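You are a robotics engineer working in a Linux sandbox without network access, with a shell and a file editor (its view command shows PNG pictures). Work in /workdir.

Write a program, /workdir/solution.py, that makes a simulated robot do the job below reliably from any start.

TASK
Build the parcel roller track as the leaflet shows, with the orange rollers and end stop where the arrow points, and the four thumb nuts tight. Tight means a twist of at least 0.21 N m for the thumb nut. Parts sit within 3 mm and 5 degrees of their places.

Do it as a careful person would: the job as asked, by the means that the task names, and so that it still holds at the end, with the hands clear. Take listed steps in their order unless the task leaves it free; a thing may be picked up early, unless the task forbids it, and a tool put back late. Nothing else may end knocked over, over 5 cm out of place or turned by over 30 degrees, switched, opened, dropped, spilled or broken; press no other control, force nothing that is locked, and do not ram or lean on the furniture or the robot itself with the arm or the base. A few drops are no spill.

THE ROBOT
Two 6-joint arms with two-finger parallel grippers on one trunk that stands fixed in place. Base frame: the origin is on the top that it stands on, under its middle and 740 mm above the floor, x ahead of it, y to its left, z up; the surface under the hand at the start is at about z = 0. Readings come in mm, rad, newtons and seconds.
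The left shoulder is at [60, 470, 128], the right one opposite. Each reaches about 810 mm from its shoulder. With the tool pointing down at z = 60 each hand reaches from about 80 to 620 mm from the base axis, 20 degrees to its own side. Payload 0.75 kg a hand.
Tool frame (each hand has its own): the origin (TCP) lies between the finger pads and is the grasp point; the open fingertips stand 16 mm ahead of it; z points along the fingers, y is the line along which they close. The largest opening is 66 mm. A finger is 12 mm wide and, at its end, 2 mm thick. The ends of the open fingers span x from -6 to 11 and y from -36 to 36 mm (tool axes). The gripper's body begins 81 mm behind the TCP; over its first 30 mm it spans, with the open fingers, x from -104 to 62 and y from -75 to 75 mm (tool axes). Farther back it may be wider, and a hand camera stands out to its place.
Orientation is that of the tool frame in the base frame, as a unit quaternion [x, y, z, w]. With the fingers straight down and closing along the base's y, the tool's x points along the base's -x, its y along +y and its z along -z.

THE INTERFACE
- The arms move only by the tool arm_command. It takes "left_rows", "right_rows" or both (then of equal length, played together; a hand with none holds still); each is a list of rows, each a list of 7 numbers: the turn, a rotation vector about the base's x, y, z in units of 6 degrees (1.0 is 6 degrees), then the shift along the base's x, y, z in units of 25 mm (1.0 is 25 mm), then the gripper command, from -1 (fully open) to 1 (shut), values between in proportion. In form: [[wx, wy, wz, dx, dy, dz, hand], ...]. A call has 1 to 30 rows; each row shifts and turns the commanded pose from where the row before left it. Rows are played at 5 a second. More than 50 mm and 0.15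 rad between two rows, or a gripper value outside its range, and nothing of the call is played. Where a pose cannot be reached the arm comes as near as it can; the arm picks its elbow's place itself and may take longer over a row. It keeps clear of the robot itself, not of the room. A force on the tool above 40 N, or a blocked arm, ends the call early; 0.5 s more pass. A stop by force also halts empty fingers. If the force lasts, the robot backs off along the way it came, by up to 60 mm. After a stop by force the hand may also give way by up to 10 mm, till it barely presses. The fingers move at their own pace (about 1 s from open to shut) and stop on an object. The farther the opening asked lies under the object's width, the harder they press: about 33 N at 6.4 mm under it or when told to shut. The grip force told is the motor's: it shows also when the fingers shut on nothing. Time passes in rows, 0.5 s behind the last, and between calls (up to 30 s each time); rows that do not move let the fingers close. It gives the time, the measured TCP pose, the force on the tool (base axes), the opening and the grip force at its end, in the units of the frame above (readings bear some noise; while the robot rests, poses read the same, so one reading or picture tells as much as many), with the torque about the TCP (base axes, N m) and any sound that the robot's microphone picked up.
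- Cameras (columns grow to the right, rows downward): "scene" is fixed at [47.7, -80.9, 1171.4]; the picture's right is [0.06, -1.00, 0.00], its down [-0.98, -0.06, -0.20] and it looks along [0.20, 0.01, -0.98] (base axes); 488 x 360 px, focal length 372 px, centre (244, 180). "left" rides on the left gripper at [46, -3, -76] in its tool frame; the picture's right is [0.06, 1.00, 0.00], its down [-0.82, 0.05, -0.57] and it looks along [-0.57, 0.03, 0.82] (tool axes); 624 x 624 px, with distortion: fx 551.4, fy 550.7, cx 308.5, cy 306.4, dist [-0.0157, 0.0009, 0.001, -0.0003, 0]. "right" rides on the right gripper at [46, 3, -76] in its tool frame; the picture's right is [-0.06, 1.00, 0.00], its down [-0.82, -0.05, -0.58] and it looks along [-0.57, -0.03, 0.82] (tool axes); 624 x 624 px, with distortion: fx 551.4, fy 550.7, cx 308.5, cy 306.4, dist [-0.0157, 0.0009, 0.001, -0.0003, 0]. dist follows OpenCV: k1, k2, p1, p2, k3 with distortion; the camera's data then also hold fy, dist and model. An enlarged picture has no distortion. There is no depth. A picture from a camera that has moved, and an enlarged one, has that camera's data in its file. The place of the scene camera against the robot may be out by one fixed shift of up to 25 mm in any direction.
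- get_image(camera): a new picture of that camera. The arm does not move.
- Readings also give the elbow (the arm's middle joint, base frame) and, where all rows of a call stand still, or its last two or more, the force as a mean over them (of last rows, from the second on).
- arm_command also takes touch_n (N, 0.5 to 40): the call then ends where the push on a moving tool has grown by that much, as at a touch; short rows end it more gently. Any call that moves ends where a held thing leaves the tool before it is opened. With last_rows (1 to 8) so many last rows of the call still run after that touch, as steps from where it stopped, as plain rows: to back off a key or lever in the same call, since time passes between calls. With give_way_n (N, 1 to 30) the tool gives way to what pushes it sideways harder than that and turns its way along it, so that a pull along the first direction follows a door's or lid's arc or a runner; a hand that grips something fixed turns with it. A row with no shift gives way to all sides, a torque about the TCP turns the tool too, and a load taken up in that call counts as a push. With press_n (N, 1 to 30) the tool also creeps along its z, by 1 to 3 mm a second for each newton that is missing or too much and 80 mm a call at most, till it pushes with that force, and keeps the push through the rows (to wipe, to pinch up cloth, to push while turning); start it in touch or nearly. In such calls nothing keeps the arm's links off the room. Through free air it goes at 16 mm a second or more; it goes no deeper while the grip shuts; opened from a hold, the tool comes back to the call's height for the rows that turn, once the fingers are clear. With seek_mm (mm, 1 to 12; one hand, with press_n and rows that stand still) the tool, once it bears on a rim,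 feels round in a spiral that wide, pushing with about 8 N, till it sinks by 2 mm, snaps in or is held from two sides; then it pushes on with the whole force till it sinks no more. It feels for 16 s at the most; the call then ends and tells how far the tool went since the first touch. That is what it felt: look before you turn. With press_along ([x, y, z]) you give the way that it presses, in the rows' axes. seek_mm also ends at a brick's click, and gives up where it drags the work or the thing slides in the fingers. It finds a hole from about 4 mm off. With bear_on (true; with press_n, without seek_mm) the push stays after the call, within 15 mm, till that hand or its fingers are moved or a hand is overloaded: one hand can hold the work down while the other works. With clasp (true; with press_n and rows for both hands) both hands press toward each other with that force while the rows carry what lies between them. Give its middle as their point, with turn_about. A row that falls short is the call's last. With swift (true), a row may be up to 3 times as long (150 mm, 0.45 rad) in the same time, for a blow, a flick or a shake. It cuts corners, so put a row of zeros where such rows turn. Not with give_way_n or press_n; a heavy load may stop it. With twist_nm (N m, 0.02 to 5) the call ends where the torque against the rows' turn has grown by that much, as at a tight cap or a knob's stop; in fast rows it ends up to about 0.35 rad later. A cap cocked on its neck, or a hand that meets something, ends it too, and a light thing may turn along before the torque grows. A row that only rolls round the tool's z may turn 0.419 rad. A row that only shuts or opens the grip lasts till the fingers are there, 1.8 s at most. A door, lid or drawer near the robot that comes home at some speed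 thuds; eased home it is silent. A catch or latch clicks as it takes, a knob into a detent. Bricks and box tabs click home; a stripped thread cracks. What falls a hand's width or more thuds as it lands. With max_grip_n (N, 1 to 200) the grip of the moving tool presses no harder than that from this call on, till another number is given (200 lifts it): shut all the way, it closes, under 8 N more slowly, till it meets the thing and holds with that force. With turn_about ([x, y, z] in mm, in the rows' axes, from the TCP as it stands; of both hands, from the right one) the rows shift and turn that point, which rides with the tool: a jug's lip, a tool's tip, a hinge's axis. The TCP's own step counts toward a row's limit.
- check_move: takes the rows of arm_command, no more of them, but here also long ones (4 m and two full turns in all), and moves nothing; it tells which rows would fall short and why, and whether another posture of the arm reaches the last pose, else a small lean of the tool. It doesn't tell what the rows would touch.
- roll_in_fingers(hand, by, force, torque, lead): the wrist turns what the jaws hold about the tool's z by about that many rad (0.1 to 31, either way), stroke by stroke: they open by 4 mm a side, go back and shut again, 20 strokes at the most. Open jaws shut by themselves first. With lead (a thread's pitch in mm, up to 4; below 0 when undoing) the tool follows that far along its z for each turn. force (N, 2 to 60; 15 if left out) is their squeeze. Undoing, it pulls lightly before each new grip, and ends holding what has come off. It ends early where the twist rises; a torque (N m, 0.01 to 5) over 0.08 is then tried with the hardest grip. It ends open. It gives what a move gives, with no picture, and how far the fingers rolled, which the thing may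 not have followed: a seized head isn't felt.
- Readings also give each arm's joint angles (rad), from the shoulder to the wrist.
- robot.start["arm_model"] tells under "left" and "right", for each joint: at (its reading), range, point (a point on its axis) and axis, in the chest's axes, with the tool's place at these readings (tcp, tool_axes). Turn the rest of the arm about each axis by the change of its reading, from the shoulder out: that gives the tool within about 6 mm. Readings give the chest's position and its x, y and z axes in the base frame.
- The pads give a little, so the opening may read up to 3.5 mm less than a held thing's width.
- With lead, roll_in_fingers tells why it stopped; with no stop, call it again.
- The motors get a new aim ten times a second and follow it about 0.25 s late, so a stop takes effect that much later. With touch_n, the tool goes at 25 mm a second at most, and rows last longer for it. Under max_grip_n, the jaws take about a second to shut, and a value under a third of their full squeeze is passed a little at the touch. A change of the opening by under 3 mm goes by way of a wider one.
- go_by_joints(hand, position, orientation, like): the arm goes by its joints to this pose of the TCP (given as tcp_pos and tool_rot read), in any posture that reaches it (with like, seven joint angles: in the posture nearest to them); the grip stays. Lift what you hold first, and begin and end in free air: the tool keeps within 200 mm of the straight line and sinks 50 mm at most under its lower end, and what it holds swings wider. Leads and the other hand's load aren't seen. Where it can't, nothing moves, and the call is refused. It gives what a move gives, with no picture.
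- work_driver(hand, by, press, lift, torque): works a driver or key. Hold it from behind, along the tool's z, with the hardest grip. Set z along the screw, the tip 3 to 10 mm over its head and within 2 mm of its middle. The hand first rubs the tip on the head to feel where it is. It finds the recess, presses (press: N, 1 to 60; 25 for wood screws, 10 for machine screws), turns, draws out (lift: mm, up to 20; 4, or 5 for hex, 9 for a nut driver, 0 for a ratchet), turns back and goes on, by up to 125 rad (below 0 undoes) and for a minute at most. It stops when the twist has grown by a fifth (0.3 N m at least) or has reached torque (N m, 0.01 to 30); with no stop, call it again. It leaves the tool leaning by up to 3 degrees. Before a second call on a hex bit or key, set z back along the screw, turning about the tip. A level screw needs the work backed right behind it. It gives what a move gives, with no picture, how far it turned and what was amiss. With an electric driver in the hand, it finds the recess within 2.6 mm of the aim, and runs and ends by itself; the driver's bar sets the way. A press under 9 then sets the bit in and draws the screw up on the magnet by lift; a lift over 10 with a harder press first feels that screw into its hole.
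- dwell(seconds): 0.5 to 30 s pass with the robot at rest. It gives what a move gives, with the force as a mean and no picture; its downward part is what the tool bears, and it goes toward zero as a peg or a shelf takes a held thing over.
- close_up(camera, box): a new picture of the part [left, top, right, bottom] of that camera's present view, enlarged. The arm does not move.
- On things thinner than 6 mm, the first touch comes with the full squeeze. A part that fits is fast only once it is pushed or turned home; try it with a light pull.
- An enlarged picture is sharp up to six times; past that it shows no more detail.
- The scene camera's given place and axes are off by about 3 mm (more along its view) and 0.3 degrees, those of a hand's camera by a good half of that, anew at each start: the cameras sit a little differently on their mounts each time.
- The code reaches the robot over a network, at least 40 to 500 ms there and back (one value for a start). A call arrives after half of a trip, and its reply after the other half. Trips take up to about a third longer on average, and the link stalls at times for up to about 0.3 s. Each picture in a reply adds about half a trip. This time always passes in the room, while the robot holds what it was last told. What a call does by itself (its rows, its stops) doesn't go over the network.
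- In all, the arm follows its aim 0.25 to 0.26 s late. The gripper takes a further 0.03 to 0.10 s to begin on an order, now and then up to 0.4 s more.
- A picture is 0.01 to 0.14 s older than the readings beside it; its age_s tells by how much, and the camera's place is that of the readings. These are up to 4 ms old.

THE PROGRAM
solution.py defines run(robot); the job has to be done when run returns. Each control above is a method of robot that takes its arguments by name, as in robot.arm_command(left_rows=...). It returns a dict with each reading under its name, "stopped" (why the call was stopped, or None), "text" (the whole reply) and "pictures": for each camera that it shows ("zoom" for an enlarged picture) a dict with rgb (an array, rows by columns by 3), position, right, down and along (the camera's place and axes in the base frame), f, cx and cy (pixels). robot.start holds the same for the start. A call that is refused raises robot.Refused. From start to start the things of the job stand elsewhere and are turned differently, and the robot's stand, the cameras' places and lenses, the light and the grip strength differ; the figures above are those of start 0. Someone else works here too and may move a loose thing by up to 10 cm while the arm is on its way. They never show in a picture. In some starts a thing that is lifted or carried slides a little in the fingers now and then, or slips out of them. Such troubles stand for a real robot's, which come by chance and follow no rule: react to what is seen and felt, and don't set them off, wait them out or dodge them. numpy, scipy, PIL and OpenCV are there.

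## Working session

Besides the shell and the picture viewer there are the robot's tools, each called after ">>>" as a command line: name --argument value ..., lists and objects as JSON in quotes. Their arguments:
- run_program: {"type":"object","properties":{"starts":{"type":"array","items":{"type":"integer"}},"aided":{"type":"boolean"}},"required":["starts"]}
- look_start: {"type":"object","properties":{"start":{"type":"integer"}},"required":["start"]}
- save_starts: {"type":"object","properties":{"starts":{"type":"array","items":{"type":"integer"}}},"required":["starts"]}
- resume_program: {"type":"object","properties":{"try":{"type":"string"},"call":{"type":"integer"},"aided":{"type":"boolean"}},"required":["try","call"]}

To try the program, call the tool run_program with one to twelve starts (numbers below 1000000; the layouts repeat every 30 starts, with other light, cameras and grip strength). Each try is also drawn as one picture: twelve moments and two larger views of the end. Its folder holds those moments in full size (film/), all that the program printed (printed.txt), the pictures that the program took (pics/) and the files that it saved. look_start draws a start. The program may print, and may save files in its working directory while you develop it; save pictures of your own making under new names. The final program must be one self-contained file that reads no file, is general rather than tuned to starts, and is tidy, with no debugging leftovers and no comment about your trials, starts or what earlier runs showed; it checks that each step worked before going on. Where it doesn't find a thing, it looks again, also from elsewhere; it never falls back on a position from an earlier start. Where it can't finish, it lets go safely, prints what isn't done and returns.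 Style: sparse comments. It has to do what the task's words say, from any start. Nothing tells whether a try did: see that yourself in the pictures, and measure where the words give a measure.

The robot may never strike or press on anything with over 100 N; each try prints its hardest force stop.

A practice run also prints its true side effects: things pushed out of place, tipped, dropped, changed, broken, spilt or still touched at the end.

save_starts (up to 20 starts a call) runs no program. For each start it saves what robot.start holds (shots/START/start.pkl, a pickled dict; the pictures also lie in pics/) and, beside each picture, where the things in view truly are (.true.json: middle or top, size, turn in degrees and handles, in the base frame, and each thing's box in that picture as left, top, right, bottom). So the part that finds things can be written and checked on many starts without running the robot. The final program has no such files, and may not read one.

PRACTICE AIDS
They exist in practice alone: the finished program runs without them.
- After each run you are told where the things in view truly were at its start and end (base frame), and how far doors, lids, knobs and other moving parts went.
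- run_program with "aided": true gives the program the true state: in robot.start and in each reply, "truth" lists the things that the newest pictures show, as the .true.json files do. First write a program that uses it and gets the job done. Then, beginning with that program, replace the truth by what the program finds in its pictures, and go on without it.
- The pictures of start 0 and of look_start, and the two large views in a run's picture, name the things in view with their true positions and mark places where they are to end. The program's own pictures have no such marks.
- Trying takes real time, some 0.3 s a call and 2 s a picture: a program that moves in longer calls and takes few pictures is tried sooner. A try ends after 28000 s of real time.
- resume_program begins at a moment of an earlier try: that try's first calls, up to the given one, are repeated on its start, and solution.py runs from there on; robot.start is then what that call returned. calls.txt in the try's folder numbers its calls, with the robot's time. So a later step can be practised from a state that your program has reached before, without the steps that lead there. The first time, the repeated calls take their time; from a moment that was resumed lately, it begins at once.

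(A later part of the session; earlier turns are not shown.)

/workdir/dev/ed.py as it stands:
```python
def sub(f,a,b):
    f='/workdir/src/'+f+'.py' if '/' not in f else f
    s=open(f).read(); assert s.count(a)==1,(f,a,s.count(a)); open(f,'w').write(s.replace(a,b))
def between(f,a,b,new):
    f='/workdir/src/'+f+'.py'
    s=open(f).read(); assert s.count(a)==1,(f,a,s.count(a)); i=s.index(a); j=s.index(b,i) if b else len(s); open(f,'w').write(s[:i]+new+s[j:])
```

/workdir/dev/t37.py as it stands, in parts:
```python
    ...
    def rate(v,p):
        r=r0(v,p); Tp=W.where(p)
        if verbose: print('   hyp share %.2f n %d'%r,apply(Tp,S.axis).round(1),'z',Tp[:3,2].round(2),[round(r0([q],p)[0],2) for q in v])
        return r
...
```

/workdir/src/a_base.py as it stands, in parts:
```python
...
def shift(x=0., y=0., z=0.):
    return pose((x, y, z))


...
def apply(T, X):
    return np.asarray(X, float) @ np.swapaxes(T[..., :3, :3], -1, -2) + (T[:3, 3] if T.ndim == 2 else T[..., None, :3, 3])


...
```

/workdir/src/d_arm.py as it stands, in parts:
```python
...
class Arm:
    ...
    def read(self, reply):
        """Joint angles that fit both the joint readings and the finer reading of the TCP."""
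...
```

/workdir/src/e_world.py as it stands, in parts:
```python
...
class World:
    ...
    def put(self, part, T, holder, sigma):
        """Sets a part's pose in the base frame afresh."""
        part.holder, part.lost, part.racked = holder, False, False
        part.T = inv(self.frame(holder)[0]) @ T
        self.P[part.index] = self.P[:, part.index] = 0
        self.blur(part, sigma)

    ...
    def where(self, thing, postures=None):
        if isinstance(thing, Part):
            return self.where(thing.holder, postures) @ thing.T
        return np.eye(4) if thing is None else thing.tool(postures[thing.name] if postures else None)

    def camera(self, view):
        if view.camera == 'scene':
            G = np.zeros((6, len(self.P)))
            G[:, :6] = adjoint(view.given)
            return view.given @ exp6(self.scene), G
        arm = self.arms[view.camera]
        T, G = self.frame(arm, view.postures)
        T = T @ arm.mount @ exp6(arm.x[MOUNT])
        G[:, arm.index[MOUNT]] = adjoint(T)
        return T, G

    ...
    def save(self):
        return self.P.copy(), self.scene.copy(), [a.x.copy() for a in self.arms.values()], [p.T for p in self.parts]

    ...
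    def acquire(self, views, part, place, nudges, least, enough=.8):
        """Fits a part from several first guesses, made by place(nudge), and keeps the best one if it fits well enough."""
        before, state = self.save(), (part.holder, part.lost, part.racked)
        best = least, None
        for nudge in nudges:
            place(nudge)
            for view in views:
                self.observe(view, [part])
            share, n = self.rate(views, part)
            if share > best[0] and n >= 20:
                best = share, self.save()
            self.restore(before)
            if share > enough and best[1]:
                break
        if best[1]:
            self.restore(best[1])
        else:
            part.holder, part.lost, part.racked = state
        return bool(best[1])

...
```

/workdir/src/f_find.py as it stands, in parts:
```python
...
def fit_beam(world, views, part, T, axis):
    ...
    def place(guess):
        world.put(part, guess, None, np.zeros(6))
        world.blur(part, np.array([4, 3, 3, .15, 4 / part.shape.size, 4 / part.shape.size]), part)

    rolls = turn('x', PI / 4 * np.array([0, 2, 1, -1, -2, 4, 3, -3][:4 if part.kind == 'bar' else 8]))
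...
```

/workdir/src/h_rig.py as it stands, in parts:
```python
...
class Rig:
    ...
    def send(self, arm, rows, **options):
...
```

```bash
cd /workdir && sed -n 1,330p src/i_job.py
```

```text
# ---------------------------------------------------------------- the job

# Small shifts to try when a part has caught on a stud.
DITHER = [shift(*d) for d in .8 * np.array([[0, 0], [0, 0], [1, 0], [-.8, .6], [.3, -1], [.3, 1], [-.8, -.6]])]


class Job(Rig):
    def __init__(self, robot):
        super().__init__(robot)
        self.move, self.site, self.failures, self.bed_astray = None, None, 0, False

    # ------------------------------------------------------------ finding

    def park(self):
        for arm in self.arms:
            if self.world.bed.found:
                self.travel(arm, arm.aside(PI / 2, 230, 270))
            else:
                self.swing(arm, arm.aside(PI / 2, 230, 270))

    def review(self, view, part):
        """Fits the parts to a picture; tells whether it shows this loose part at or near its pose."""
        world = self.world
        n, share = world.observe(view).get(part, (0, 0))
        if share < .5 and part.holder is None and not part.askew:
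            if world.acquire_lying(view, part, part.T, max(.66, share + .25)):
                return True
        return share > .35 and n >= 15

    def survey(self):
        """Finds the parts, and learns from them where the arms and cameras truly are."""
        world = self.world
        self.park()
        for _ in range(3):
            overview = self.overview()
            discover(world, overview)
            if world.bed.found:
                break
        else:
            raise Trouble('the track bed is not to be seen')
        find_leaflets(world, overview)
        views = []
        for arm in self.arms:
            own = np.array([p.T[:3, 3] for p in world.known() if (p.T - world.bed.T)[1, 3] * arm.side > 0] or [world.bed.T[:3, 3]])
            middle = world.bed.T[:3, 3] * [1, 1, 0]
            targets = [middle, middle, middle + [0, 70 * arm.side, 0], own.mean(0), own[(own[:, 1] * arm.side).argmax()] - [0, 60 * arm.side, 0],
                       middle + [120, 100 * arm.side, 0], middle]
            count = 0
            for target in targets * 2:
                view = self.calibrate(arm, target, count)
                views += [view] * bool(view)
                count += bool(view)
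                if count == len(targets):
                    break
            else:
                raise Trouble('the %s camera does not show the parts' % arm.name)
            self.make_way(arm)
        world.refit(views + [overview])
        discover(world, overview)
        find_leaflets(world, overview)

    def calibrate(self, arm, target, count):
        """Looks at the target from where that tells most about the arm."""
        world, space = self.world, Space(self.world, arm)
        A = space.viewpoints(target, (420,) if count == 0 else (280, 350), 70 if count < 2 else 40)
        A = A[np.random.default_rng(len(A)).permutation(len(A))[:120]]
        if not len(A):
            return None
        gains = []
        for a in A:
            T, G = world.frame(arm, {arm.name: a})
            D = inv(adjoint(T)) @ (G - world.frame(world.bed)[1]) / doubt(.5, .5, .002, .002)[:, None]
            gains.append(np.linalg.slogdet(np.eye(6) + D @ world.P @ D.T)[1] * (count > 0) - .3 * abs(a - arm.a).max()
                         - 8 * (1 + T[2, 2]) * (count == 0))
        try:
            self.travel(arm, A[np.argmax(gains)])
        except Trouble:
            return None
        view, saved = self.look(arm), world.save()
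        if count == 0:
            world.aim(view)
        if mean_share(world.observe(view, limit=12 if count < 3 else 6)) < .5:
            world.restore(saved)
            return None
        return view

    def aim_at(self, target, distances, arm, earlier=()):
        """Brings a hand's camera to look at a spot from a new side: steeply down, or unlike the earlier views."""
        self.grip(arm, 66)
        A = Space(self.world, arm, alone=True).viewpoints(target, distances, 30)
        A = A[abs(A - arm.a).max(1) > .3]
        if len(A):
            avoid = np.array([view.given[:3, 2] for view in earlier] or [[0, 0, 1]])
            goal = A[np.argmin(4 * (self.eye(arm, A)[:, :3, 2] @ avoid.T).max(1) + .4 * abs(A - arm.a).max(1))]
            self.clear_for(arm, goal[None])
            self.travel(arm, goal)

    def look_at(self, target, distances, earlier=()):
        arm = min(self.arms, key=lambda a: norm(a.shoulder[:2] - target[:2]))
        self.aim_at(target, distances, arm, earlier)
        return self.look(arm)

    def verify(self, part):
        """Looks at a loose part from near by, and gives it up if it is not there."""
        self.world.blur(part, doubt(1.5, 0, 0, 1 / part.shape.size))
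        if not any(self.review(self.look_at(self.world.where(part)[:3, 3], d), part) for d in ((280, 340), (240, 400))):
            self.world.lose(part)
            part.found = False

    def find_on_bed(self, part):
        """Looks whether a part that has left the fingers lies in one of its places, or hangs over it on the studs."""
        world, last = self.world, self.world.where(part)
        for goal in self.open_goals(part.kind):
            T = world.where(world.bed) @ goal
            if part.lost and norm((T - last)[:2, 3]) < 60:
                view = self.look_at(T[:3, 3], (280, 340))
                world.jostle()
                world.observe(view)
                tilts = [shift(z=STUD_STEP - goal[2, 3] - STUD_X * abs(p)) @ turn('y', p) for p in (0, .025, -.025, .05, -.05)]
                nudges = [np.eye(4)] + tilts[:{'rail': 5, 'bar': 5, 'stop': 1, 'spacer': 1}.get(part.kind, 0)]
                if world.acquire([view], part, lambda D: world.put(part, T @ D, world.bed, doubt(1, 1.5, .01, .01)), nudges, .66):
                    part.seat = goal
                    part.goal = goal if part.off_seat() < 2.8 else None

    def locate(self, part):
        """Looks for a fallen beam from several sides, since it may lie any way up, and on other things."""
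        world = self.world
        self.park()
        views, last = [self.overview()], world.where(part)[:3, 3] * [1, 1, 0]
        for count in range(8):
            world.observe(views[-1])
            silhouettes = Silhouettes(world, views[-4:], part)
            T = silhouettes.line(last)
            if count > 2 and T is not None and fit_beam(world, views[-3:], part, T, silhouettes.axis):
                part.found = True
                return
            views.append(self.look_at(last if T is None else T[:3, 3] * [1, 1, count > 0], (330, 400), views[-3:]))

    def search(self, kind):
        """Looks for missing parts of a kind: where they were last, then from above, then all over the table."""
        world = self.world

        def missing():
            return [p for p in world.of(kind) if p.lost]

        def scan(x, y, distances=(330, 400)):
            view = self.look_at(np.array([x, y, 0.]), distances)
            world.observe(view)
            area = np.clip([[x - 220, x + 220], [y - 220, y + 220]], *np.array(AREA).T[..., None])
            for part in discover(world, view, area, [kind]):
                self.verify(part)

        for part in missing():
            if part.found and kind != 'nut':
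                self.find_on_bed(part)
            if part.lost and part.askew:
                self.locate(part)
            for distances in ((330, 380), (420, 480)) * part.found:
                if part.lost:
                    scan(*world.where(part)[:2, 3], distances)
        if missing():
            self.park()
            view = self.overview()
            world.observe(view)
            for part in discover(world, view, kinds=[kind]):
                self.verify(part)
            spots = np.array([[x, y, 0.] for y in (0, -170, 170, -340, 340, 500, -480) for x in (140, 320, 500)])
            racks = [T[:3, 3] for shape, T in world.fixtures() if shape is RACK and kind in ROLLERS]
            for x, y, _ in racks[::2] + sorted(spots, key=lambda X: coverage(world, view, X)):
                if missing():
                    scan(x, y)
        for part in missing():
            part.askew = kind in BEAMS
        if missing():
            world.ruled_out = []
            raise Trouble('a %s is not to be found' % NAMES[kind])

    def relocate(self):
        self.park()
        if not find_bed(self.world, self.overview()):
            raise Trouble('the track bed is not to be seen')
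        self.bed_astray = False

    # ------------------------------------------------------------ carrying

    def clear_for(self, arm, A, reach=80):
        """Moves the other arm away if it is near any of these postures, or within reach of the fingers."""
        centres, radii = arm.balls(A)
        centres = np.concatenate([centres, apply(arm.tool(A), [[0, 0, -30]])], 1)
        there, sizes = Space(self.world, arm).other
        gap = (norm(centres[:, :, None] - there) - np.r_[radii, max(reach, 80)][:, None] - sizes).min()
        if gap < 45 and not self.world.other(arm).held:
            self.make_way(self.world.other(arm))

    def grip_pose(self, move):
        return self.world.where(move.part) @ move.spin @ move.grasp.T

    def sight(self, move):
        """Looks at the part from the hand that is to take it; gives the pose to grip it in."""
        world, arm, part = self.world, move.arm, move.part
        planned, view = self.grip_pose(move), self.look(arm)
        if part.holder in self.arms:
            self.follow([view], part)
            return self.grip_pose(move)
        world.blur(part, doubt(1, 0, 0, .5 / part.shape.size))
        if not self.review(view, part):
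            world.lose(part)
            raise Trouble('the %s is not where it was' % NAMES[part.kind])
        if part.kind == 'nut':
            world.turn_faces(view, part)
        if part.shape.size > 100:
            silhouettes, T = Silhouettes(world, [view, world.accept(self.shoot('scene'))], part), world.where(part)
            slide, _ = silhouettes.slide(apply(T, silhouettes.axis), T[:3, 0])
            if abs(slide) > 6:
                part.T = part.T @ shift(slide)
                world.blur(part, np.array([4, 1, 0, 0, 0, .005]), part)
        T = self.grip_pose(move)
        cost = Space(world, arm, part, alone=True).site_costs(T[None], move.grasp.width + PICK_GAP - 2, TAKING[:3])
        if norm((T - planned)[:3, 3]) > 25 or np.isinf(cost[0]):
            raise Trouble('the %s has to be taken another way' % NAMES[part.kind])
        return T

    def take(self, move):
        """Closes the fingers on a part that lies somewhere, or is in the other hand."""
        world, arm, part, grasp = self.world, move.arm, move.part, move.grasp
        T = self.site = self.grip_pose(move)
        start = arm.solve(T @ shift(z=-LIFT))
        self.clear_for(arm, start[None], part.shape.size)
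        arm.squeeze = -1.
        self.travel(arm, start)
        self.glide(arm, T @ shift(z=8 - LIFT))
        T = self.sight(move)
        self.grip(arm, grasp.width + PICK_GAP)
        points, over = np.array([[-30., 0, 16], [30, 0, 16]]), shift(z=-grasp.depth)
        self.glide(arm, T @ over)
        T = self.sight(move)
        if self.miss(arm, T @ over, points) > 2:
            self.settle(arm, T @ over, points, 2, 4)
        self.glide(arm, T @ shift(z=-6), 6)
        self.settle(arm, T, points, .8, 4)
        self.grip(arm, 0)
        if not grasp.width - 4.5 < arm.width < grasp.width + 2:
            part.lost = part.holder not in self.arms
            raise Trouble('the fingers missed the %s' % NAMES[part.kind])
        world.put(part, world.where(part) @ move.spin, arm, doubt(1, 1, .006, .006))
        arm.held, world.other(arm).held = part, None
        self.move, self.site, self.failures = move, None, 0

    def pick(self, move):
        arm, part = move.arm, move.part
        may_stick = part.askew or part.holder is self.world.bed
        self.take(move)
        if may_stick:
            self.withdraw(arm)
        else:
            self.rise(arm, LIFT)
        if not arm.held:
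            raise Trouble('the %s sticks' % NAMES[part.kind])
        self.follow([self.look(arm)], part)

    def hand_over(self, move):
        giver, part = move.arm, move.part
        self.site = move.end @ move.grasp.T
        meeting = giver.solve(self.site)
        self.clear_for(giver, meeting[None], part.shape.size)
        self.travel(giver, meeting)
        self.follow([self.look(giver)], part)
        self.take(move.after._replace(part=part))
        self.grip(giver, move.grasp.width + PICK_GAP)
        self.rise(giver, 0, LIFT)
        self.grip(giver, 66)
        self.follow([self.look(giver), self.look(move.after.arm)], part)
        self.make_way(giver)

    def withdraw(self, arm):
        """Lifts a hand straight up, clear of the studs. It lets go of a part that sticks."""
        for _ in range(12):
            T = arm.tool()
            if T[2, 3] > 120:
                break
            self.rise(arm, 14, speed=7, touching=True)
            if arm.held and arm.tool()[2, 3] < T[2, 3] + 6:
                self.glide(arm, T, 7, touching=True)
                self.abandon(arm)

    def abandon(self, arm):
        """Opens the fingers; where the part then lies has to be found out."""
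        part = arm.held
        self.release(arm, None, self.world.where(part))
        self.world.lay(part, part.T * [[1], [1], [0], [1]])
        part.lost, part.askew = True, part.kind in BEAMS

    def follow(self, views, part):
        """Fits pictures of a held part, which may have slid in the fingers."""
        world, built = self.world, []
        for view in views:
            result = world.observe(view, [p for p in world.known() if p is not part])
            built += [result[p] for p in world.built() if p in result]
        if len(views) > 1 and sum(n * (s - .3) for n, s in built) < 0:
            self.bed_astray = True
            raise Trouble('the track bed is not where it was')
        if world.track(views, part) < .3:
            raise Trouble('the %s is not to be seen in the fingers' % NAMES[part.kind])

    def seat(self, move):
        """Where the part belongs on the bed; a roller goes by the rails as they lie."""
        if move.part.kind not in ROLLERS:
            return move.end
        x = move.goal[0, 3]
        a, b = sorted((apply(p.T, [x * np.sign(p.T[0, 0]), 0, 0]) for p in self.world.of('rail')), key=lambda X: X[1])
        return flat(*(a + b)[:2] / 2, 0, np.arctan2(a[0] - b[0], b[1] - a[1])) @ shift(-x) @ move.end

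    def target(self, z):
        """The tool pose that holds the part right over its place, at height z."""
        world, move = self.world, self.move
        return world.where(world.bed) @ shift(z=z - move.end[2, 3]) @ self.seat(move) @ inv(move.part.T)

    def heights(self):
        """How high the two ends of the held part are."""
        part = self.move.part
        return apply(self.world.where(part), key_points(part.kind)[:2])[:, 2]

    def watch(self, touched=False):
        arm, part = self.move.arm, self.move.part
        if touched:
            self.world.blur(self.world.bed, doubt(.7, 0, 0, .003))
        X = np.vstack([key_points(part.kind) + d for d in 45 * np.r_[np.eye(3), -np.eye(3)]])
        self.follow(self.look_together(arm, apply(self.world.where(part), X)), part)
```

```bash
cd /workdir && sed -n 331,660p src/i_job.py; cat dev/hook.py; cat dev/x3.py; cat dev/t37.py; cat dev/st.py
```

```text
    def enter(self, arm, part):
        """Brings the held part onto the studs or into the notches."""
        entry = entry_height(part.kind)

        def settle(z, tolerance, tries=8, aside=np.eye(4)):
            self.settle(arm, aside @ self.target(entry + z), apply(part.T, key_points(part.kind)), tolerance, tries)

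        self.site = self.target(self.move.end[2, 3])
        above = arm.solve(self.target(entry + HOVER))
        self.clear_for(arm, np.array([above, arm.solve(self.site)]), part.shape.size)
        self.travel(arm, above)
        self.glide(arm, self.target(entry + HOVER - 6))
        self.post_watcher(arm, part)
        for aside in DITHER[:4 if part.kind == 'nut' else None]:
            self.world.jostle()
            settle(9, 1.5)
            for _ in range(4):
                self.watch()
                if self.miss(arm, self.target(self.heights().mean()), apply(part.T, key_points(part.kind))) < 2.5:
                    break
                settle(8, 1.)
            if part.kind == 'nut' and -part.T[2, 2] < np.cos(7 * DEG):
                raise Trouble('the nut is askew in the fingers')
            settle(5.5, 1.2, 3, aside)
            settle(2.5, .7, 7, aside)
            if part.kind == 'nut':
                if self.start_thread(arm):
                    return
            else:
                self.glide(arm, aside @ self.target(entry - 7), 3, touching=True)
                self.watch(touched=True)
                if self.heights().max() < entry - 3.5 and np.ptp(self.heights()) < 4.5:
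                    return
            self.rise(arm, entry + 12 - self.heights().min())
        raise Trouble('the %s does not go in' % NAMES[part.kind])

    def pass_step(self, arm, part):
        """Lowers the held part over the step of the studs; where it catches, it is stirred round."""
        for radius in 0, 1.3, 2, 1.6, 2.6:
            self.glide(arm, self.target(STUD_STEP + 2.5), 3, touching=True)
            if radius:
                self.stir(arm, self.target(STUD_STEP - 5), radius)
            else:
                self.glide(arm, self.target(STUD_STEP - 5), 2, touching=True)
            self.watch(touched=True)
            if self.heights().max() < STUD_STEP - 1.3:
                return
        raise Trouble('the %s does not go down' % NAMES[part.kind])

    def lower(self, arm, part):
        bottom = self.move.end[2, 3]
        for _ in range(3):
            z = self.heights().mean()
            for z in [*np.linspace(z, bottom + 3, max(0, int((z - bottom + 5) / 9)) + 1)[1:], bottom + .3, bottom - .3, bottom - 1.5]:
                if self.heights().mean() < bottom + 1.2:
                    return
                self.glide(arm, self.target(z), 5, touching=True)
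                if self.heights().mean() > z + 6:
                    break
            if self.heights().mean() < bottom + 1.2:
                return
            self.rise(arm, 2)
            self.watch(touched=True)
        raise Trouble('the %s does not go down' % NAMES[part.kind])

    def release(self, arm, holder, T):
        part = arm.held
        self.grip(arm, self.move.grasp.width + PLACE_GAP)
        self.world.put(part, T, holder, doubt(1, .5, .5 / part.shape.size, 1 / part.shape.size))
        arm.held = None

    def place(self, move):
        world, arm, part = self.world, move.arm, move.part
        if arm.held:
            self.enter(arm, part)
            if part.kind not in ROLLERS + ('nut',):
                self.pass_step(arm, part)
            if part.kind != 'nut':
                self.lower(arm, part)
            self.leave(move)
        if part.kind == 'nut':
            self.fasten(move)
        self.rise(arm, max(entry_height(part.kind) + HOVER - 5 - part.seat[2, 3], 30))
        self.grip(arm, 66)
        self.confirm(arm, part)
        part.goal, self.move, self.site = move.goal, None, None

    def leave(self, move):
        """Lets go of a part in its place; a nut is still at the top of its thread."""
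        world, part = self.world, move.part
        part.seat = self.seat(move)
        z = np.clip(world.where(part)[2, 3], STUD_TOP - 3.5, STUD_TOP - 2) if part.kind == 'nut' else part.seat[2, 3]
        self.release(move.arm, world.bed, shift(z=z - part.seat[2, 3]) @ world.where(world.bed) @ part.seat)

    def confirm(self, arm, part):
        """Looks whether a part that was just let go sits in its place."""
        world = self.world
        world.jostle()
        for distances in None, (230, 280), (330, 380):
            if distances:
                self.aim_at(world.where(part)[:3, 3], distances, arm)
            if part.kind == 'nut':
                world.blur(part, doubt(0, 1.5, 0, 0))
            if self.review(self.look(arm), part):
                break
        else:
            part.lost = part.kind != 'nut'
            raise Trouble('the %s is not to be seen in its place' % NAMES[part.kind])
        if part.off_seat() > 2.8:
            raise Trouble('the %s does not sit in its place' % NAMES[part.kind])

    def set_down(self, move):
        """Lays the held part on the table."""
        world, arm, part = self.world, move.arm, move.part
        T = self.site = move.end @ move.grasp.T
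        above = arm.solve(arm.within_reach(shift(z=LIFT) @ T))
        self.clear_for(arm, above[None], part.shape.size)
        self.travel(arm, above)
        self.glide(arm, shift(z=33) @ T)
        self.follow([self.look(arm)], part)
        slid = apply(T @ part.T, part.shape.middle) - apply(move.end, part.shape.middle)
        T = shift(-slid[0], -slid[1], max(-slid[2], -1)) @ T
        for z in 12, 4:
            self.glide(arm, shift(z=z) @ T, 6, touching=True)
        for z in 0, -1, -2:
            if arm.tool()[2, 3] > T[2, 3] + .7:
                self.glide(arm, shift(z=z) @ T, 4, touching=True)
        self.release(arm, None, move.end)
        world.lay(part, move.end)
        self.move = self.site = None
        self.rise(arm, 0, LIFT - 8)
        self.grip(arm, 66)
        if part.askew or not self.review(self.look(arm), part):
            world.lose(part)

    # ------------------------------------------------------------ the nuts

    def start_thread(self, arm):
        """Sets the held nut on the stud and turns it; tells whether it then holds against a light pull."""
        nut = pose(R=arm.drive.command[:3, :3]) @ arm.held.T
        rows = [np.zeros(6)] * 6 + [np.r_[-nut[:3, 2] * .13 / (6 * DEG), 0, 0, 0]] * 16
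        self.send(arm, rows, press_n=3, turn_about=nut[:3, 3].tolist())
        z = self.world.where(arm.held)[2, 3]
        self.send(arm, np.zeros((7, 6)), press_n=4, press_along=nut[:3, 2].tolist())
        return self.world.where(arm.held)[2, 3] < min(z + 2.5, STUD_TOP + .5)

    def fasten(self, move):
        """Runs a started nut down, stroke by stroke, and tightens it."""
        world, arm, nut = self.world, move.arm, move.part
        wide = move.grasp.width + 10

        def posture(height, roll=None):
            a = arm.solve(world.where(world.bed) @ shift(z=height) @ nut.seat @ move.grasp.T)
            return a if roll is None else np.r_[a[:5], roll]

        rolls = np.arange(*arm.limits[:, 5], .1)
        fingers, rest = Space(world, arm, nut).clearance(np.array([posture(0, r) for r in rolls]), wide)
        blocked, middle = rolls[(fingers < .5) | (rest < 6)], posture(0)[5] + 1.6
        first = max(blocked[blocked < middle - 1], default=rolls[0]) + .15
        last = min(blocked[blocked > middle + 1], default=rolls[-1]) - .15
        seated, axis = False, np.array([[0, 0, 12.]])
        if norm((arm.tool() - world.where(nut))[:2, 3]) > 8:
            self.clear_for(arm, posture(35)[None])
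            self.travel(arm, posture(35))
        for _ in range(30):
            height = max(0, (nut.T - nut.seat)[2, 3])
            self.grip(arm, wide)
            self.glide(arm, arm.tool(posture(height + 18, arm.a[5])))
            self.roll(arm, first - arm.a[5])
            self.settle(arm, arm.tool(posture(height + 13, first)), axis, 1.8, 4)
            self.settle(arm, arm.tool(posture(height, first)), axis, .8, 5)
            if seated and self.tighten(arm, last - first):
                nut.T = shift(z=-min(height, 1)) @ nut.T
                self.grip(arm, wide)
                return
            if not seated:
                self.grip(arm, move.grasp.width - 3)
                stopped = self.roll(arm, last - first, twist_nm=.1)
            if arm.width < move.grasp.width - 5:
                nut.lost = True
                raise Trouble('the nut is not on its stud')
            drop = PITCH * (arm.a[5] - first) / (2 * PI)
            nut.T = shift(z=-min(drop, height)) @ nut.T
            seated = not seated and stopped or height - drop < -.3
        raise Trouble('a nut does not get tight')

    def tighten(self, arm, room):
        """Turns the nut slowly with the hardest grip; tells whether the twist got high enough."""
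        self.grip(arm, 0)
        if not self.roll(arm, min(room - .4, 1.5), .025, twist_nm=.2):
            return False
        twists = []
        while len(twists) < 12 and max(twists, default=0) < FIRM:
            self.roll(arm, .02)
            twists.append(arm.twist)
        return max(twists) > TIGHT + .08

    # ------------------------------------------------------------ the order of work

    def free_hands(self):
        """After a mishap: notes what the hands still hold, and lifts them clear."""
        move = self.move
        for arm in self.arms:
            part = arm.held
            if part and arm.width < move.grasp.width - 6:
                self.site = None
                if part.kind == 'nut' and move.goal is not None and norm((arm.tool() - self.target(STUD_TOP))[:3, 3]) < 5:
                    self.leave(move)
                else:
                    self.abandon(arm)
            if not arm.held and arm.squeeze > -.9:
                self.grip(arm, min(arm.width + 10, 66) if arm.width > 5 else 20)
                self.rise(arm, 0, 35, 7, touching=True)
            self.withdraw(arm)
            if not arm.held:
                self.grip(arm, 66)

    def recover(self):
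        """Chooses how to go on: with the same move, with a fresh grasp, or by looking for the part."""
        self.free_hands()
        if self.site is not None:
            self.world.shunned.append(self.site)
        move, self.site = self.move, None
        if move and move.arm.held:
            self.failures += not self.bed_astray
            if self.failures > (move.goal is not None and move.part.kind != 'nut'):
                self.move = Planner(self.world, move.part.kind).instead(move, self.open_goals(move.part.kind)) or move
                move.part.askew = move.part.kind in BEAMS
        elif move and not (move.part.kind == 'nut' and move.part.holder is self.world.bed and not move.part.lost):
            self.move = None

    def step(self, kind):
        if self.bed_astray:
            self.relocate()
        if self.move is None:
            self.search(kind)
            goals = self.open_goals(kind)
            if not goals:
                return
            try:
                move = Planner(self.world, kind).next_move(goals)
            except Trouble:
                for part in self.world.of(kind):
                    if part.goal is None:
                        self.verify(part)
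                raise
            self.pick(move)
        while self.move.after:
            self.hand_over(self.move)
        if self.move.goal is None:
            self.set_down(self.move)
        else:
            self.place(self.move)

    def open_goals(self, kind):
        return [g for g in GOALS[kind] if not any(p.goal is g for p in self.world.of(kind))]

    def build(self):
        for kind in GOALS:
            steps, upset = 0, False
            while self.open_goals(kind):
                steps += 1
                if steps > 10 + 4 * COUNT[kind]:
                    raise Trouble('the %ss do not get into place' % NAMES[kind])
                try:
                    if upset:
                        self.recover()
                    upset = False
                    self.step(kind)
                except Trouble as trouble:
                    upset = True
                    print('Trying again:', trouble)

    def put_back(self):
        self.free_hands()
        if self.move and self.move.arm.held:
            self.move = Planner(self.world, self.move.part.kind).instead(self.move, []) or self.move
            if self.move.goal is None and not self.move.after:
                self.set_down(self.move)

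    def let_go(self):
        """Lowers what a hand still holds until it rests on something."""
        for arm in self.arms:
            if arm.held:
                height = apply(self.world.where(arm.held), arm.held.shape.skin)[:, 2].min()
                self.send(arm, [[0, 0, 0, 0, 0, -.1]] * max(1, int(height / 2.5)), touch_n=10)
                self.abandon(arm)
                self.withdraw(arm)

    def inspect(self):
        world = self.world
        if len(world.built()) > 1:
            view = self.look_at(world.where(world.bed)[:3, 3], (360, 420))
            world.jostle()
            for part, (n, share) in world.observe(view).items():
                if part.goal is not None and n > 40 and (share < .15 or part.off_seat() > 3):
                    part.goal = None

    def finish(self):
        """Puts down what is still held, looks the work over and clears the hands away; gives the parts not in place."""
        for action in self.put_back, self.let_go, self.inspect, self.park:
            try:
                action()
            except Trouble as trouble:
                print('While clearing away:', trouble)
        return [NAMES[p.kind] for p in self.world.parts[1:] if p.goal is None]


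def run(robot):
    job = Job(robot)
    try:
        job.survey()
        job.build()
    except Trouble as trouble:
        print('Giving up:', trouble)
    left = job.finish()
    print('Not done: ' + ', '.join(left) if left else 'Done: the track is built and its nuts are tight.')


# ---- development wrapper
import pickle, sys, time, traceback
np.set_printoptions(precision=2, suppress=True, linewidth=220)
import builtins, resource
def print(*a, **k):
    t = ' '.join(map(str, a))
    if JOB is None or __name__ == '__main__': return builtins.print(t)
    with open('log.txt', 'a') as f: f.write(t + '\n')
    if t.startswith(('END', 'Traceback', 'Not', 'Done', 'Giving')): builtins.print(t[-300:])
class Proxy:
    def __init__(s, robot, n=0): s.r, s.n, s.start, s.t = robot, n, robot.start, 0; s.Refused = robot.Refused
    def __getattr__(s, name):
        f = getattr(s.r, name)
        def g(**kw):
            r = f(**kw); s.n += 1; s.t = r.get('time', s.t); s.last = r
            if r.get('stopped') or name not in ('arm_command', 'get_image', 'close_up'): print('   [%d] %s stopped=%s | %s' % (s.n, name, str(r.get('stopped')).split(';')[0], r['text'][:400].replace('\n', ' ; ') if name != 'arm_command' else ''))
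            elif name == 'arm_command' and any(w in r['text'] for w in ('short', 'near', 'reach')): print('   [%d] text %s' % (s.n, r['text'][:300].replace('\n', ' ; ')))
            return r
        return g
def _draw(v):
    im = np.ascontiguousarray(v.rgb[:, :, ::-1]).copy()
    if hasattr(v, 'fit'):
        S, U, r, fit = v.fit
        for u, a, b in zip(U, r, fit): cv2.circle(im, tuple(np.round(u * 16).astype(int)), 12, (0, 0, 255) if b == 0 else (0, 255, 0) if abs(a) < 1.2 else (255, 0, 255), -1, cv2.LINE_AA, 4)
    return im
JOB = None; LOG = []
def _wrap(cls, name, after=None, before=None):
    f = getattr(cls, name)
    def g(s, *a, **k):
        if before: before(s, *a, **k)
        r = f(s, *a, **k)
        if after: after(s, r, *a, **k)
        return r
    setattr(cls, name, g)
def _follow(s, r, views, part):
    for v in views: _obs(s.world, s.world.observe(v, learn=False), v)
def _obs(s, r, view, only=None, limit=6., learn=True):
    if only is None and learn and JOB is not None:
        n = getattr(view, 'n', 0); cv2.imwrite('v%04d_%s.jpg' % (n, view.camera[0]), _draw(view))
        mv = getattr(JOB, 'last_move', None); part = mv.part if mv else None
        txt = ''
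        if part in r:
            txt = '%s %d:%.2f' % (part.kind, *r[part])
            if isinstance(part.holder, Arm):
                D = inv(adjoint(s.where(part))) @ (s.frame(part)[1] - s.frame(s.bed)[1]); C = D @ s.P @ D.T
                txt += ' slid%s sd%s' % (log6(mv.grasp.T @ part.T) * [1, 1, 1, 57.3, 57.3, 57.3], np.sqrt(np.diag(C)) * [1, 1, 1, 57.3, 57.3, 57.3])
            elif part.holder is s.bed and mv.goal is not None: txt += ' off%s' % (log6(inv(mv.end) @ part.T) * [1, 1, 1, 57.3, 57.3, 57.3])
        print('   v%d %s sh%.2f bed(%.1f %.1f %.2f) %s low:%s' % (n, view.camera[0], mean_share(r), *s.bed.T[:2, 3], yaw_of(s.bed.T) / DEG, txt, ' '.join('%s%.2f' % (p.kind[:3], q) for p, (m, q) in r.items() if q < .5 and m > 20)))
def _shot(s, v, *a): v.n = s.robot.n
def _glide(s, r, arm, T, speed=0, **k):
    e = log6(inv(T) @ arm.tool()); R = T[:3, :3]
    if VERBOSE: print('      g%d z%.1f e%s r%s f%s' % (s.robot.n, T[2, 3], R @ e[:3], R @ e[3:] * 57.3, arm.force.round(0)))
def _play(s, r, arm, path, touching=False): LOG.append((s.robot.n, s.robot.t, arm.name, path[-1], arm.a, arm.angles(arm.drive.command), np.r_[arm.drive.offset, arm.drive.scale], arm.force))
def _read(s, r, reply): s.force = np.array(reply[s.name + '_force'])
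_wrap(Arm, 'read', _read)
def _keep(s, tag):
    robot = s.robot; s.robot = None
    try: pickle.dump((s, robot.n), open('state_%04d_%s.pkl' % (robot.n, tag), 'wb'))
    except Exception as e: print('no state', e)
    s.robot = robot
def _step(s, kind): _keep(s, kind); print('== %s call %d t %.0f lost %s' % (kind, s.robot.n, s.robot.t, [p.kind for p in s.world.parts if p.lost]))
def _tell(m):
    t = '%s x%d face%.0f tilt%.0f' % (m.arm.name, m.grasp.T[0, 3], np.arctan2(m.grasp.T[1, 2], -m.grasp.T[2, 2]) / DEG, np.arccos(-(m.end @ m.grasp.T)[2, 2]) / DEG)
    return t + (' goal %s' % m.end[:3, 3].round() if m.goal is not None else ' handover(%d) > ' % m.end[0, 3] + _tell(m.after) if m.after else ' relay(%d,%d)' % tuple(m.end[:2, 3]))
def _pick(s, m): s.last_move = m; print('  pick %s at %s cost %.1f: %s' % (m.part.kind, s.world.where(m.part)[:3, 3].round(), m.cost, _tell(m)))
_wrap(Planner, 'instead', after=lambda s, r, *a: print('  instead', r and _tell(r)))
_wrap(Silhouettes, 'slide', after=lambda s, r, m, a, step=2.: step == 2 and print('   slide %.0f %.2f' % r))
_wrap(Silhouettes, 'line', after=lambda s, r, near: print('   line', None if r is None else (r[:3, 3].round(), r[:3, 0].round(2))))
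_wrap(Job, 'take', after=lambda s, r, m: print('   width %.2f' % m.arm.width))
_wrap(World, 'observe', _obs); _wrap(Job, 'follow', _follow); _wrap(Rig, 'stir', lambda s, r, arm, T, radius: (print('   stir', radius), _glide(s, r, arm, T))); _wrap(Rig, 'shoot', _shot); _wrap(Rig, 'overview', _shot); _wrap(Rig, 'glide', _glide); _wrap(Rig, 'rise', lambda s, r, arm, *a, **k: print('      rise%d z%.1f f%s' % (s.robot.n, arm.tool()[2, 3], arm.force.round(0)))); _wrap(Rig, 'play', _play)
_wrap(Job, 'step', before=_step); _wrap(Job, 'take', before=_pick); _wrap(Job, 'start_thread', after=lambda s, r, arm: print('   thread', r, 'z %.1f' % s.world.where(arm.held)[2, 3], arm.force))
_wrap(Job, 'tighten', after=lambda s, r, arm, room: print('   tighten', r, 'twist %.2f room %.1f h %.1f' % (arm.twist, room, s.move.part.T[2, 3])))
import types
_m = sys.modules.get(__name__)
if __name__ != '__main__':
    _m = types.ModuleType('sol'); sys.modules['sol'] = _m
    for _k, _v in list(globals().items()):
        if isinstance(_v, type) and _v.__module__ == __name__: _v.__module__ = 'sol'; setattr(_m, _k, _v)
def load(path):
    class U(pickle.Unpickler):
        def find_class(s, mod, name): return type('Old', (), {}) if name == 'Move' and '/030_' in path else globals()[name] if name in ('Job', 'World', 'Arm', 'Part', 'Shape', 'View', 'Move', 'Drive', 'Grasp') else super().find_class(mod, name)
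    job, n = U(open(path, 'rb')).load()
    if '/030_' in path: job.move = job.last_move = None
    job.world.__dict__.setdefault('shunned', []); job.__dict__.setdefault('site', None); job.__dict__.setdefault('failures', 0)
    for p in job.world.parts:
        p.shape = SHAPES[p.kind]
        p.__dict__.setdefault('askew', False)
        if p.goal is not None: p.goal = min(GOALS[p.kind], key=lambda g: abs(g - p.goal).sum())
    if job.move and job.move.goal is not None: job.move = job.move._replace(goal=min(GOALS[job.move.part.kind], key=lambda g: abs(g - job.move.goal).sum()))
    return job, n
_run, _Job = run, Job.__init__
def _init(s, robot):
    global JOB
    _Job(s, robot); JOB = s
Job.__init__ = _init
def run(robot):
    global JOB
    t0 = time.process_time()
    try:
        if RESUME:
            JOB, n = load(RESUME); JOB.robot = Proxy(robot, n)
            EXPERIMENT(JOB)
        else:
            _run(Proxy(robot))
    except BaseException:
        print('Traceback', traceback.format_exc()[-1200:])
    print('END call', JOB.robot.n, 't', JOB.robot.t, 'cpu %.0f' % (time.process_time() - t0), 'MB', resource.getrusage(0).ru_maxrss // 1000); _keep(JOB, 'end'); pickle.dump(LOG, open('moves.pkl', 'wb'))
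def _snap(s, view, only=None, limit=6., learn=True):
    if (only is None or len(only) > 1) and learn and JOB is not None and __name__ != '__main__' and not getattr(view, 'snapped', 0):
        view.snapped = 1; os.makedirs('snap', exist_ok=True); mv = getattr(JOB, 'last_move', None)
        d = {k: v for k, v in view.__dict__.items() if k not in ('rgb', 'image', 'fit')}
        ref = lambda h: None if h is None else h.name if isinstance(h, Arm) else 'bed'
        pickle.dump(dict(view=d, jpg=cv2.imencode('.jpg', view.rgb, [1, 97, cv2.IMWRITE_JPEG_SAMPLING_FACTOR, cv2.IMWRITE_JPEG_SAMPLING_FACTOR_444])[1], white=s.whites[view.camera], P=s.P.astype(np.float32), scene=s.scene,
            arms=[(a.x, a.a, a.width) for a in s.arms.values()], parts=[(p.T, ref(p.holder), p.lost, p.racked, p.rack, p.goal, p.seat, p.found) for p in s.parts],
            part=s.parts.index(mv.part) if mv else None, grasp=mv.grasp.T if mv else None), open('snap/%04d.pkl' % getattr(view, 'n', 0), 'wb'))
_wrap(World, 'observe', before=_snap)
_wrap(World, 'acquire', after=lambda s, r, views, part, *a: JOB is not None and print('   acquire', part.kind, r, s.where(part)[:3, 3].round()))
def snap(world, path):
    d = pickle.load(open(path, 'rb')); v = View.__new__(View); v.__dict__.update(d['view']); v.rgb = cv2.imdecode(d['jpg'], 1); v.image = (v.rgb / d['white']).astype(np.float32)
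    world.P, world.scene = d['P'].astype(float), d['scene']
    for a, q in zip(world.arms.values(), d['arms']): a.x, a.a, a.width = q
    for p, q in zip(world.parts, d['parts']):
        p.T, h, p.lost, p.racked, p.rack, p.goal, p.seat, p.found = q; p.holder = world.bed if h == 'bed' else world.arms.get(h); p.shape = SHAPES[p.kind]
    return v, None if d['part'] is None else world.parts[d['part']], d['grasp']

_p = Job.pick
DROPS = {'rail': [50], 'bar': [52], 'stop': [60]}
def _drop(s, move):
    _p(s, move)
    part, arm = move.part, move.arm
    if not part.askew and DROPS.get(part.kind):
        ang = DROPS[part.kind].pop(0) * DEG; P = s.world.where(part)
        T = max((P @ turn('x', k * ang) @ inv(part.T) for k in (1, -1)), key=lambda T: arm.room(arm.solve(T)))
        if arm.room(arm.solve(T)) < 0: return
        s.glide(arm, T)
        s.grip(arm, 60); s.rise(arm, 40); s.grip(arm, 0)
        raise Trouble('dropped for practice')
Job.pick = _drop
exec(open('/workdir/dev/st.py').read())
def test(run,kind,ns,tag=None,verbose=True):
    J,n=load(glob.glob('/workdir/runs/%s/state_*_end.pkl'%run)[0]); W=J.world
    views=[snap(W,'/workdir/runs/%s/snap/%04d.pkl'%(run,k))[0] for k in ns]
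    part=[p for p in W.of(kind) if p.lost][0]; last=W.where(part)[:3,3]
    S=Silhouettes(W,views[-4:],part); T=S.line(last); r0=W.rate
    def rate(v,p):
        r=r0(v,p); Tp=W.where(p)
        if verbose: print('   hyp share %.2f n %d'%r,apply(Tp,S.axis).round(1),'z',Tp[:3,2].round(2),[round(r0([q],p)[0],2) for q in v])
        return r
    W.rate=rate; t=time.time()
    ok=fit_beam(W,views[-3:],part,T,S.axis); print(run,ok,'%.1fs'%(time.time()-t),W.where(part)[:3,3].round(1),W.where(part)[:3,2].round(2),'%.2f'%r0(views[-3:],part)[0])
    if tag:
        part.lost=False; ims=[]
        for v in views[-3:]: W.observe(v,[part],learn=False); ims.append(_draw(v))
        cv2.imwrite('/workdir/view/%s.png'%tag,np.hstack(ims))
if len(sys.argv)>1: test(sys.argv[1],sys.argv[2],eval(sys.argv[3]),'a')
import glob,sys
exec(''.join(open(f).read() for f in sorted(glob.glob('/workdir/src/*.py'))))
VERBOSE=True
exec(open('/workdir/dev/hook.py').read())
sys.path.insert(0,'/workdir/dev'); from mont import mont
```

```bash
cd /workdir && python3 - <<'E'
exec(open('/workdir/dev/ed.py').read())
sub('e_world','''            share, n = self.rate(views, part)
            if share > best[0] and n >= 20:
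                best = share, self.save()''','''            share, n = self.rate(views, part)
            if share > best[0] and n >= 20 and self.lowest(part) > -4:
                best = share, self.save()''')
sub('e_world','''    def camera(self, view):''','''    def lowest(self, part):
        return apply(self.where(part), part.shape.skin)[:, 2].min()

    def camera(self, view):''')
sub('f_find','''        world.put(part, guess, None, np.zeros(6))
''','''        world.put(part, guess, None, np.zeros(6))
        part.T = shift(z=max(0, -world.lowest(part))) @ part.T
''')
sub('i_job','''                height = apply(self.world.where(arm.held), arm.held.shape.skin)[:, 2].min()
                self.send(arm, [[0, 0, 0, 0, 0, -.1]] * max(1, int(height / 2.5)), touch_n=10)''','''                self.send(arm, [[0, 0, 0, 0, 0, -.1]] * max(1, int(self.world.lowest(arm.held) / 2.5)), touch_n=10)''')
E
grep -n "line\|acquire\| v[0-9]* " runs/032_start0/log.txt | sed -n 1,200p | grep -A14 -m1 "line" | cut -c1-150
python3 dev/t37.py 032_start0 rail "[73,77,80,83]"; python3 dev/t37.py 032_start2 rail "[83,87,90,93]"; cat dev/t33.py | head -30
```

```text
73:   line (array([ 324., -235.,   22.]), array([-1.  ,  0.06,  0.01]))
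74:   v77 r sh0.51 bed(218.4 3.1 79.95)  low:bar0.13
78:   line (array([ 326., -236.,   19.]), array([-1.  ,  0.06, -0.01]))
79:   v80 r sh0.76 bed(218.4 3.1 79.95)  low:
83:   line (array([ 325., -235.,   15.]), array([-1.  ,  0.05, -0.01]))
84:   v83 r sh0.79 bed(218.4 3.1 79.95)  low:bar0.47
88:   line (array([ 324., -235.,   15.]), array([-1.  ,  0.05, -0.  ]))
89:   acquire rail True [ 325. -232.   18.]
90:   acquire rail False [ 325. -232.   18.]
91:   v86 r sh0.71 bed(218.3 2.3 79.91)  low:bar0.50
95:   line (array([ 322., -234.,   13.]), array([-1.  ,  0.05, -0.  ]))
96:   acquire rail True [ 325. -232.   17.]
97:   acquire rail False [ 325. -232.   17.]
98:   v89 r sh0.64 bed(218.1 1.9 79.89)  low:bar0.19
102:   line (array([ 328., -236.,   13.]), array([-1.  ,  0.05, -0.  ]))
   slide -10 3.84
   slide -10 3.85
   slide -10 3.85
   line (array([ 324., -235.,   15.]), array([-1.  ,  0.05, -0.  ]))
   hyp share 0.02 n 708 [ 324.1 -235.    15. ] z [-0.  0.  1.] [np.float64(0.01), np.float64(0.03), np.float64(0.02)]
   hyp share 0.01 n 568 [ 324.1 -235.    14.8] z [0.05 1.   0.  ] [np.float64(0.0), np.float64(0.0), np.float64(0.02)]
   hyp share 0.00 n 600 [ 324.1 -235.    17. ] z [0.04 0.71 0.71] [np.float64(0.0), np.float64(0.0), np.float64(0.0)]
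   hyp share 0.05 n 756 [ 324.1 -235.    17. ] z [-0.04 -0.71  0.71] [np.float64(0.01), np.float64(0.03), np.float64(0.1)]
   hyp share 0.00 n 687 [ 324.1 -235.    14.8] z [-0.05 -1.    0.  ] [np.float64(0.01), np.float64(0.01), np.float64(0.0)]
   hyp share 0.01 n 558 [ 324.1 -235.    15. ] z [ 0. -0. -1.] [np.float64(0.01), np.float64(0.0), np.float64(0.01)]
   hyp share 0.06 n 558 [ 324.1 -235.    17. ] z [ 0.04  0.71 -0.71] [np.float64(0.02), np.float64(0.01), np.float64(0.17)]
   hyp share 0.01 n 565 [ 324.1 -235.    17. ] z [-0.04 -0.71 -0.71] [np.float64(0.0), np.float64(0.03), np.float64(0.0)]
   hyp share 0.02 n 708 [ 324.1 -235.    15. ] z [-0.  0.  1.] [np.float64(0.01), np.float64(0.03), np.float64(0.02)]
   hyp share 0.07 n 542 [ 324.1 -235.     9. ] z [0.05 1.   0.  ] [np.float64(0.01), np.float64(0.08), np.float64(0.14)]
   hyp share 0.00 n 600 [ 324.1 -235.    17. ] z [0.04 0.71 0.71] [np.float64(0.0), np.float64(0.0), np.float64(0.0)]
   hyp share 0.05 n 756 [ 324.1 -235.    17. ] z [-0.04 -0.71  0.71] [np.float64(0.01), np.float64(0.03), np.float64(0.1)]
   hyp share 0.49 n 619 [ 324.9 -236.2    8.7] z [-0.06 -1.    0.  ] [np.float64(0.76), np.float64(0.37), np.float64(0.31)]
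   hyp share 0.01 n 558 [ 324.1 -235.    15. ] z [ 0. -0. -1.] [np.float64(0.01), np.float64(0.0), np.float64(0.01)]
   hyp share 0.06 n 558 [ 324.1 -235.    17. ] z [ 0.04  0.71 -0.71] [np.float64(0.02), np.float64(0.01), np.float64(0.17)]
   hyp share 0.01 n 565 [ 324.1 -235.    17. ] z [-0.04 -0.71 -0.71] [np.float64(0.0), np.float64(0.03), np.float64(0.0)]
   hyp share 0.51 n 616 [ 324.9 -236.2    8.7] z [-0.06 -1.    0.  ] [np.float64(0.76), np.float64(0.39), np.float64(0.33)]
   hyp share 0.51 n 616 [ 324.9 -236.2    8.7] z [-0.06 -1.    0.  ] [np.float64(0.76), np.float64(0.39), np.float64(0.33)]
   hyp share 0.50 n 616 [ 324.9 -236.2    8.8] z [-0.06 -1.    0.  ] [np.float64(0.76), np.float64(0.37), np.float64(0.33)]
032_start0 False 6.1s [ 325.8 -221.2    8.7] [-0.06 -1.    0.  ] 0.00
   slide -2 3.72
   slide -2 3.72
   slide -4 3.70
   line (array([298., 246.,  15.]), array([-1.  , -0.09,  0.02]))
   hyp share 0.01 n 737 [298.4 246.1  17.4] z [0.02 0.   1.  ] [np.float64(0.0), np.float64(0.0), np.float64(0.03)]
   hyp share 0.46 n 558 [296.5 246.4   9.2] z [-0.09  1.   -0.01] [np.float64(0.65), np.float64(0.26), np.float64(0.47)]
   hyp share 0.02 n 781 [298.4 246.1  19.4] z [-0.06  0.71  0.71] [np.float64(0.0), np.float64(0.0), np.float64(0.05)]
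   hyp share 0.02 n 671 [298.4 246.1  19.4] z [ 0.08 -0.7   0.71] [np.float64(0.03), np.float64(0.04), np.float64(0.0)]
   hyp share 0.26 n 521 [296.7 246.4   9.1] z [ 0.09 -1.   -0.01] [np.float64(0.49), np.float64(0.17), np.float64(0.12)]
   hyp share 0.01 n 569 [298.4 246.1  17.4] z [-0.02 -0.   -1.  ] [np.float64(0.0), np.float64(0.0), np.float64(0.02)]
   hyp share 0.01 n 609 [298.4 246.1  19.3] z [-0.08  0.7  -0.71] [np.float64(0.0), np.float64(0.03), np.float64(0.0)]
   hyp share 0.01 n 595 [298.4 246.1  19.4] z [ 0.06 -0.71 -0.71] [np.float64(0.0), np.float64(0.0), np.float64(0.03)]
   hyp share 0.01 n 737 [298.4 246.1  17.4] z [0.02 0.   1.  ] [np.float64(0.0), np.float64(0.0), np.float64(0.03)]
   hyp share 0.48 n 553 [296.5 246.4   9. ] z [-0.09  1.   -0.01] [np.float64(0.65), np.float64(0.26), np.float64(0.52)]
   hyp share 0.02 n 781 [298.4 246.1  19.4] z [-0.06  0.71  0.71] [np.float64(0.0), np.float64(0.0), np.float64(0.05)]
   hyp share 0.02 n 671 [298.4 246.1  19.4] z [ 0.08 -0.7   0.71] [np.float64(0.03), np.float64(0.04), np.float64(0.0)]
   hyp share 0.26 n 521 [296.7 246.4   8.9] z [ 0.09 -1.   -0.  ] [np.float64(0.49), np.float64(0.17), np.float64(0.12)]
   hyp share 0.01 n 569 [298.4 246.1  17.4] z [-0.02 -0.   -1.  ] [np.float64(0.0), np.float64(0.0), np.float64(0.02)]
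   hyp share 0.01 n 609 [298.4 246.1  19.3] z [-0.08  0.7  -0.71] [np.float64(0.0), np.float64(0.03), np.float64(0.0)]
   hyp share 0.01 n 595 [298.4 246.1  19.4] z [ 0.06 -0.71 -0.71] [np.float64(0.0), np.float64(0.0), np.float64(0.03)]
   hyp share 0.47 n 557 [296.4 246.4   9.1] z [-0.09  1.   -0.  ] [np.float64(0.68), np.float64(0.24), np.float64(0.47)]
   hyp share 0.47 n 557 [296.4 246.4   9.1] z [-0.09  1.   -0.  ] [np.float64(0.68), np.float64(0.24), np.float64(0.47)]
   hyp share 0.49 n 557 [296.4 246.4   9.1] z [-0.09  1.   -0.01] [np.float64(0.68), np.float64(0.24), np.float64(0.52)]
032_start2 False 5.0s [297.8 231.4   9.1] [-0.09  1.   -0.01] 0.00
exec(open('/workdir/dev/st.py').read())
def test(run,kind,ns,base,tag):
    J,n=load(glob.glob('/workdir/runs/%s/state_*_end.pkl'%run)[0]); W=J.world
    views=[snap(W,'/workdir/runs/%s/snap/%04d.pkl'%(run,k))[0] for k in ns]
    snap(W,'/workdir/runs/%s/snap/%04d.pkl'%(run,base))
    part=[p for p in W.of(kind) if p.lost][0]; last=W.where(part)[:3,3]; print('last',last)
    for k in range(1,len(views)+1):
        t=time.time(); S=Silhouettes(W,views[:k],part); T=S.line(last); print(k,'%.1fs'%(time.time()-t))
    t=time.time()
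    r0=W.rate
    def rate(v,p):
        r=r0(v,p); Tp=W.where(p); print('   hyp share %.2f n %d'%r,Tp[:3,3].round(1),'z',Tp[:3,2].round(2)); return r
    W.rate=rate
    print(fit_beam(W,views[-3:],part,T,S.axis),'%.1fs'%(time.time()-t),W.where(part).round(2))
    ims=[]
    for v in views:
        W.observe(v,[part],learn=False); im=_draw(v); ims.append(cv2.resize(im,(520,int(520*im.shape[0]/im.shape[1])),interpolation=cv2.INTER_AREA))
    cv2.imwrite('/workdir/view/%s.png'%tag,np.hstack([np.pad(i,((0,520-len(i)),(0,0),(0,0))) for i in ims]))
    part.askew=True; part.found=True
    t=time.time(); m=Planner(W,kind).next_move([g for g in GOALS[kind] if not any(p.goal is not None and abs(p.goal-g).max()<1e-6 for p in W.of(kind))]); print('%.1f'%m.cost,_tell(m),'%.1fs'%(time.time()-t))
if __name__=='__main__':
    test('030_start18','rail',[128,107,110,113],107,'a')
    test('030_start10','bar',[436,439,442],436,'b')
```

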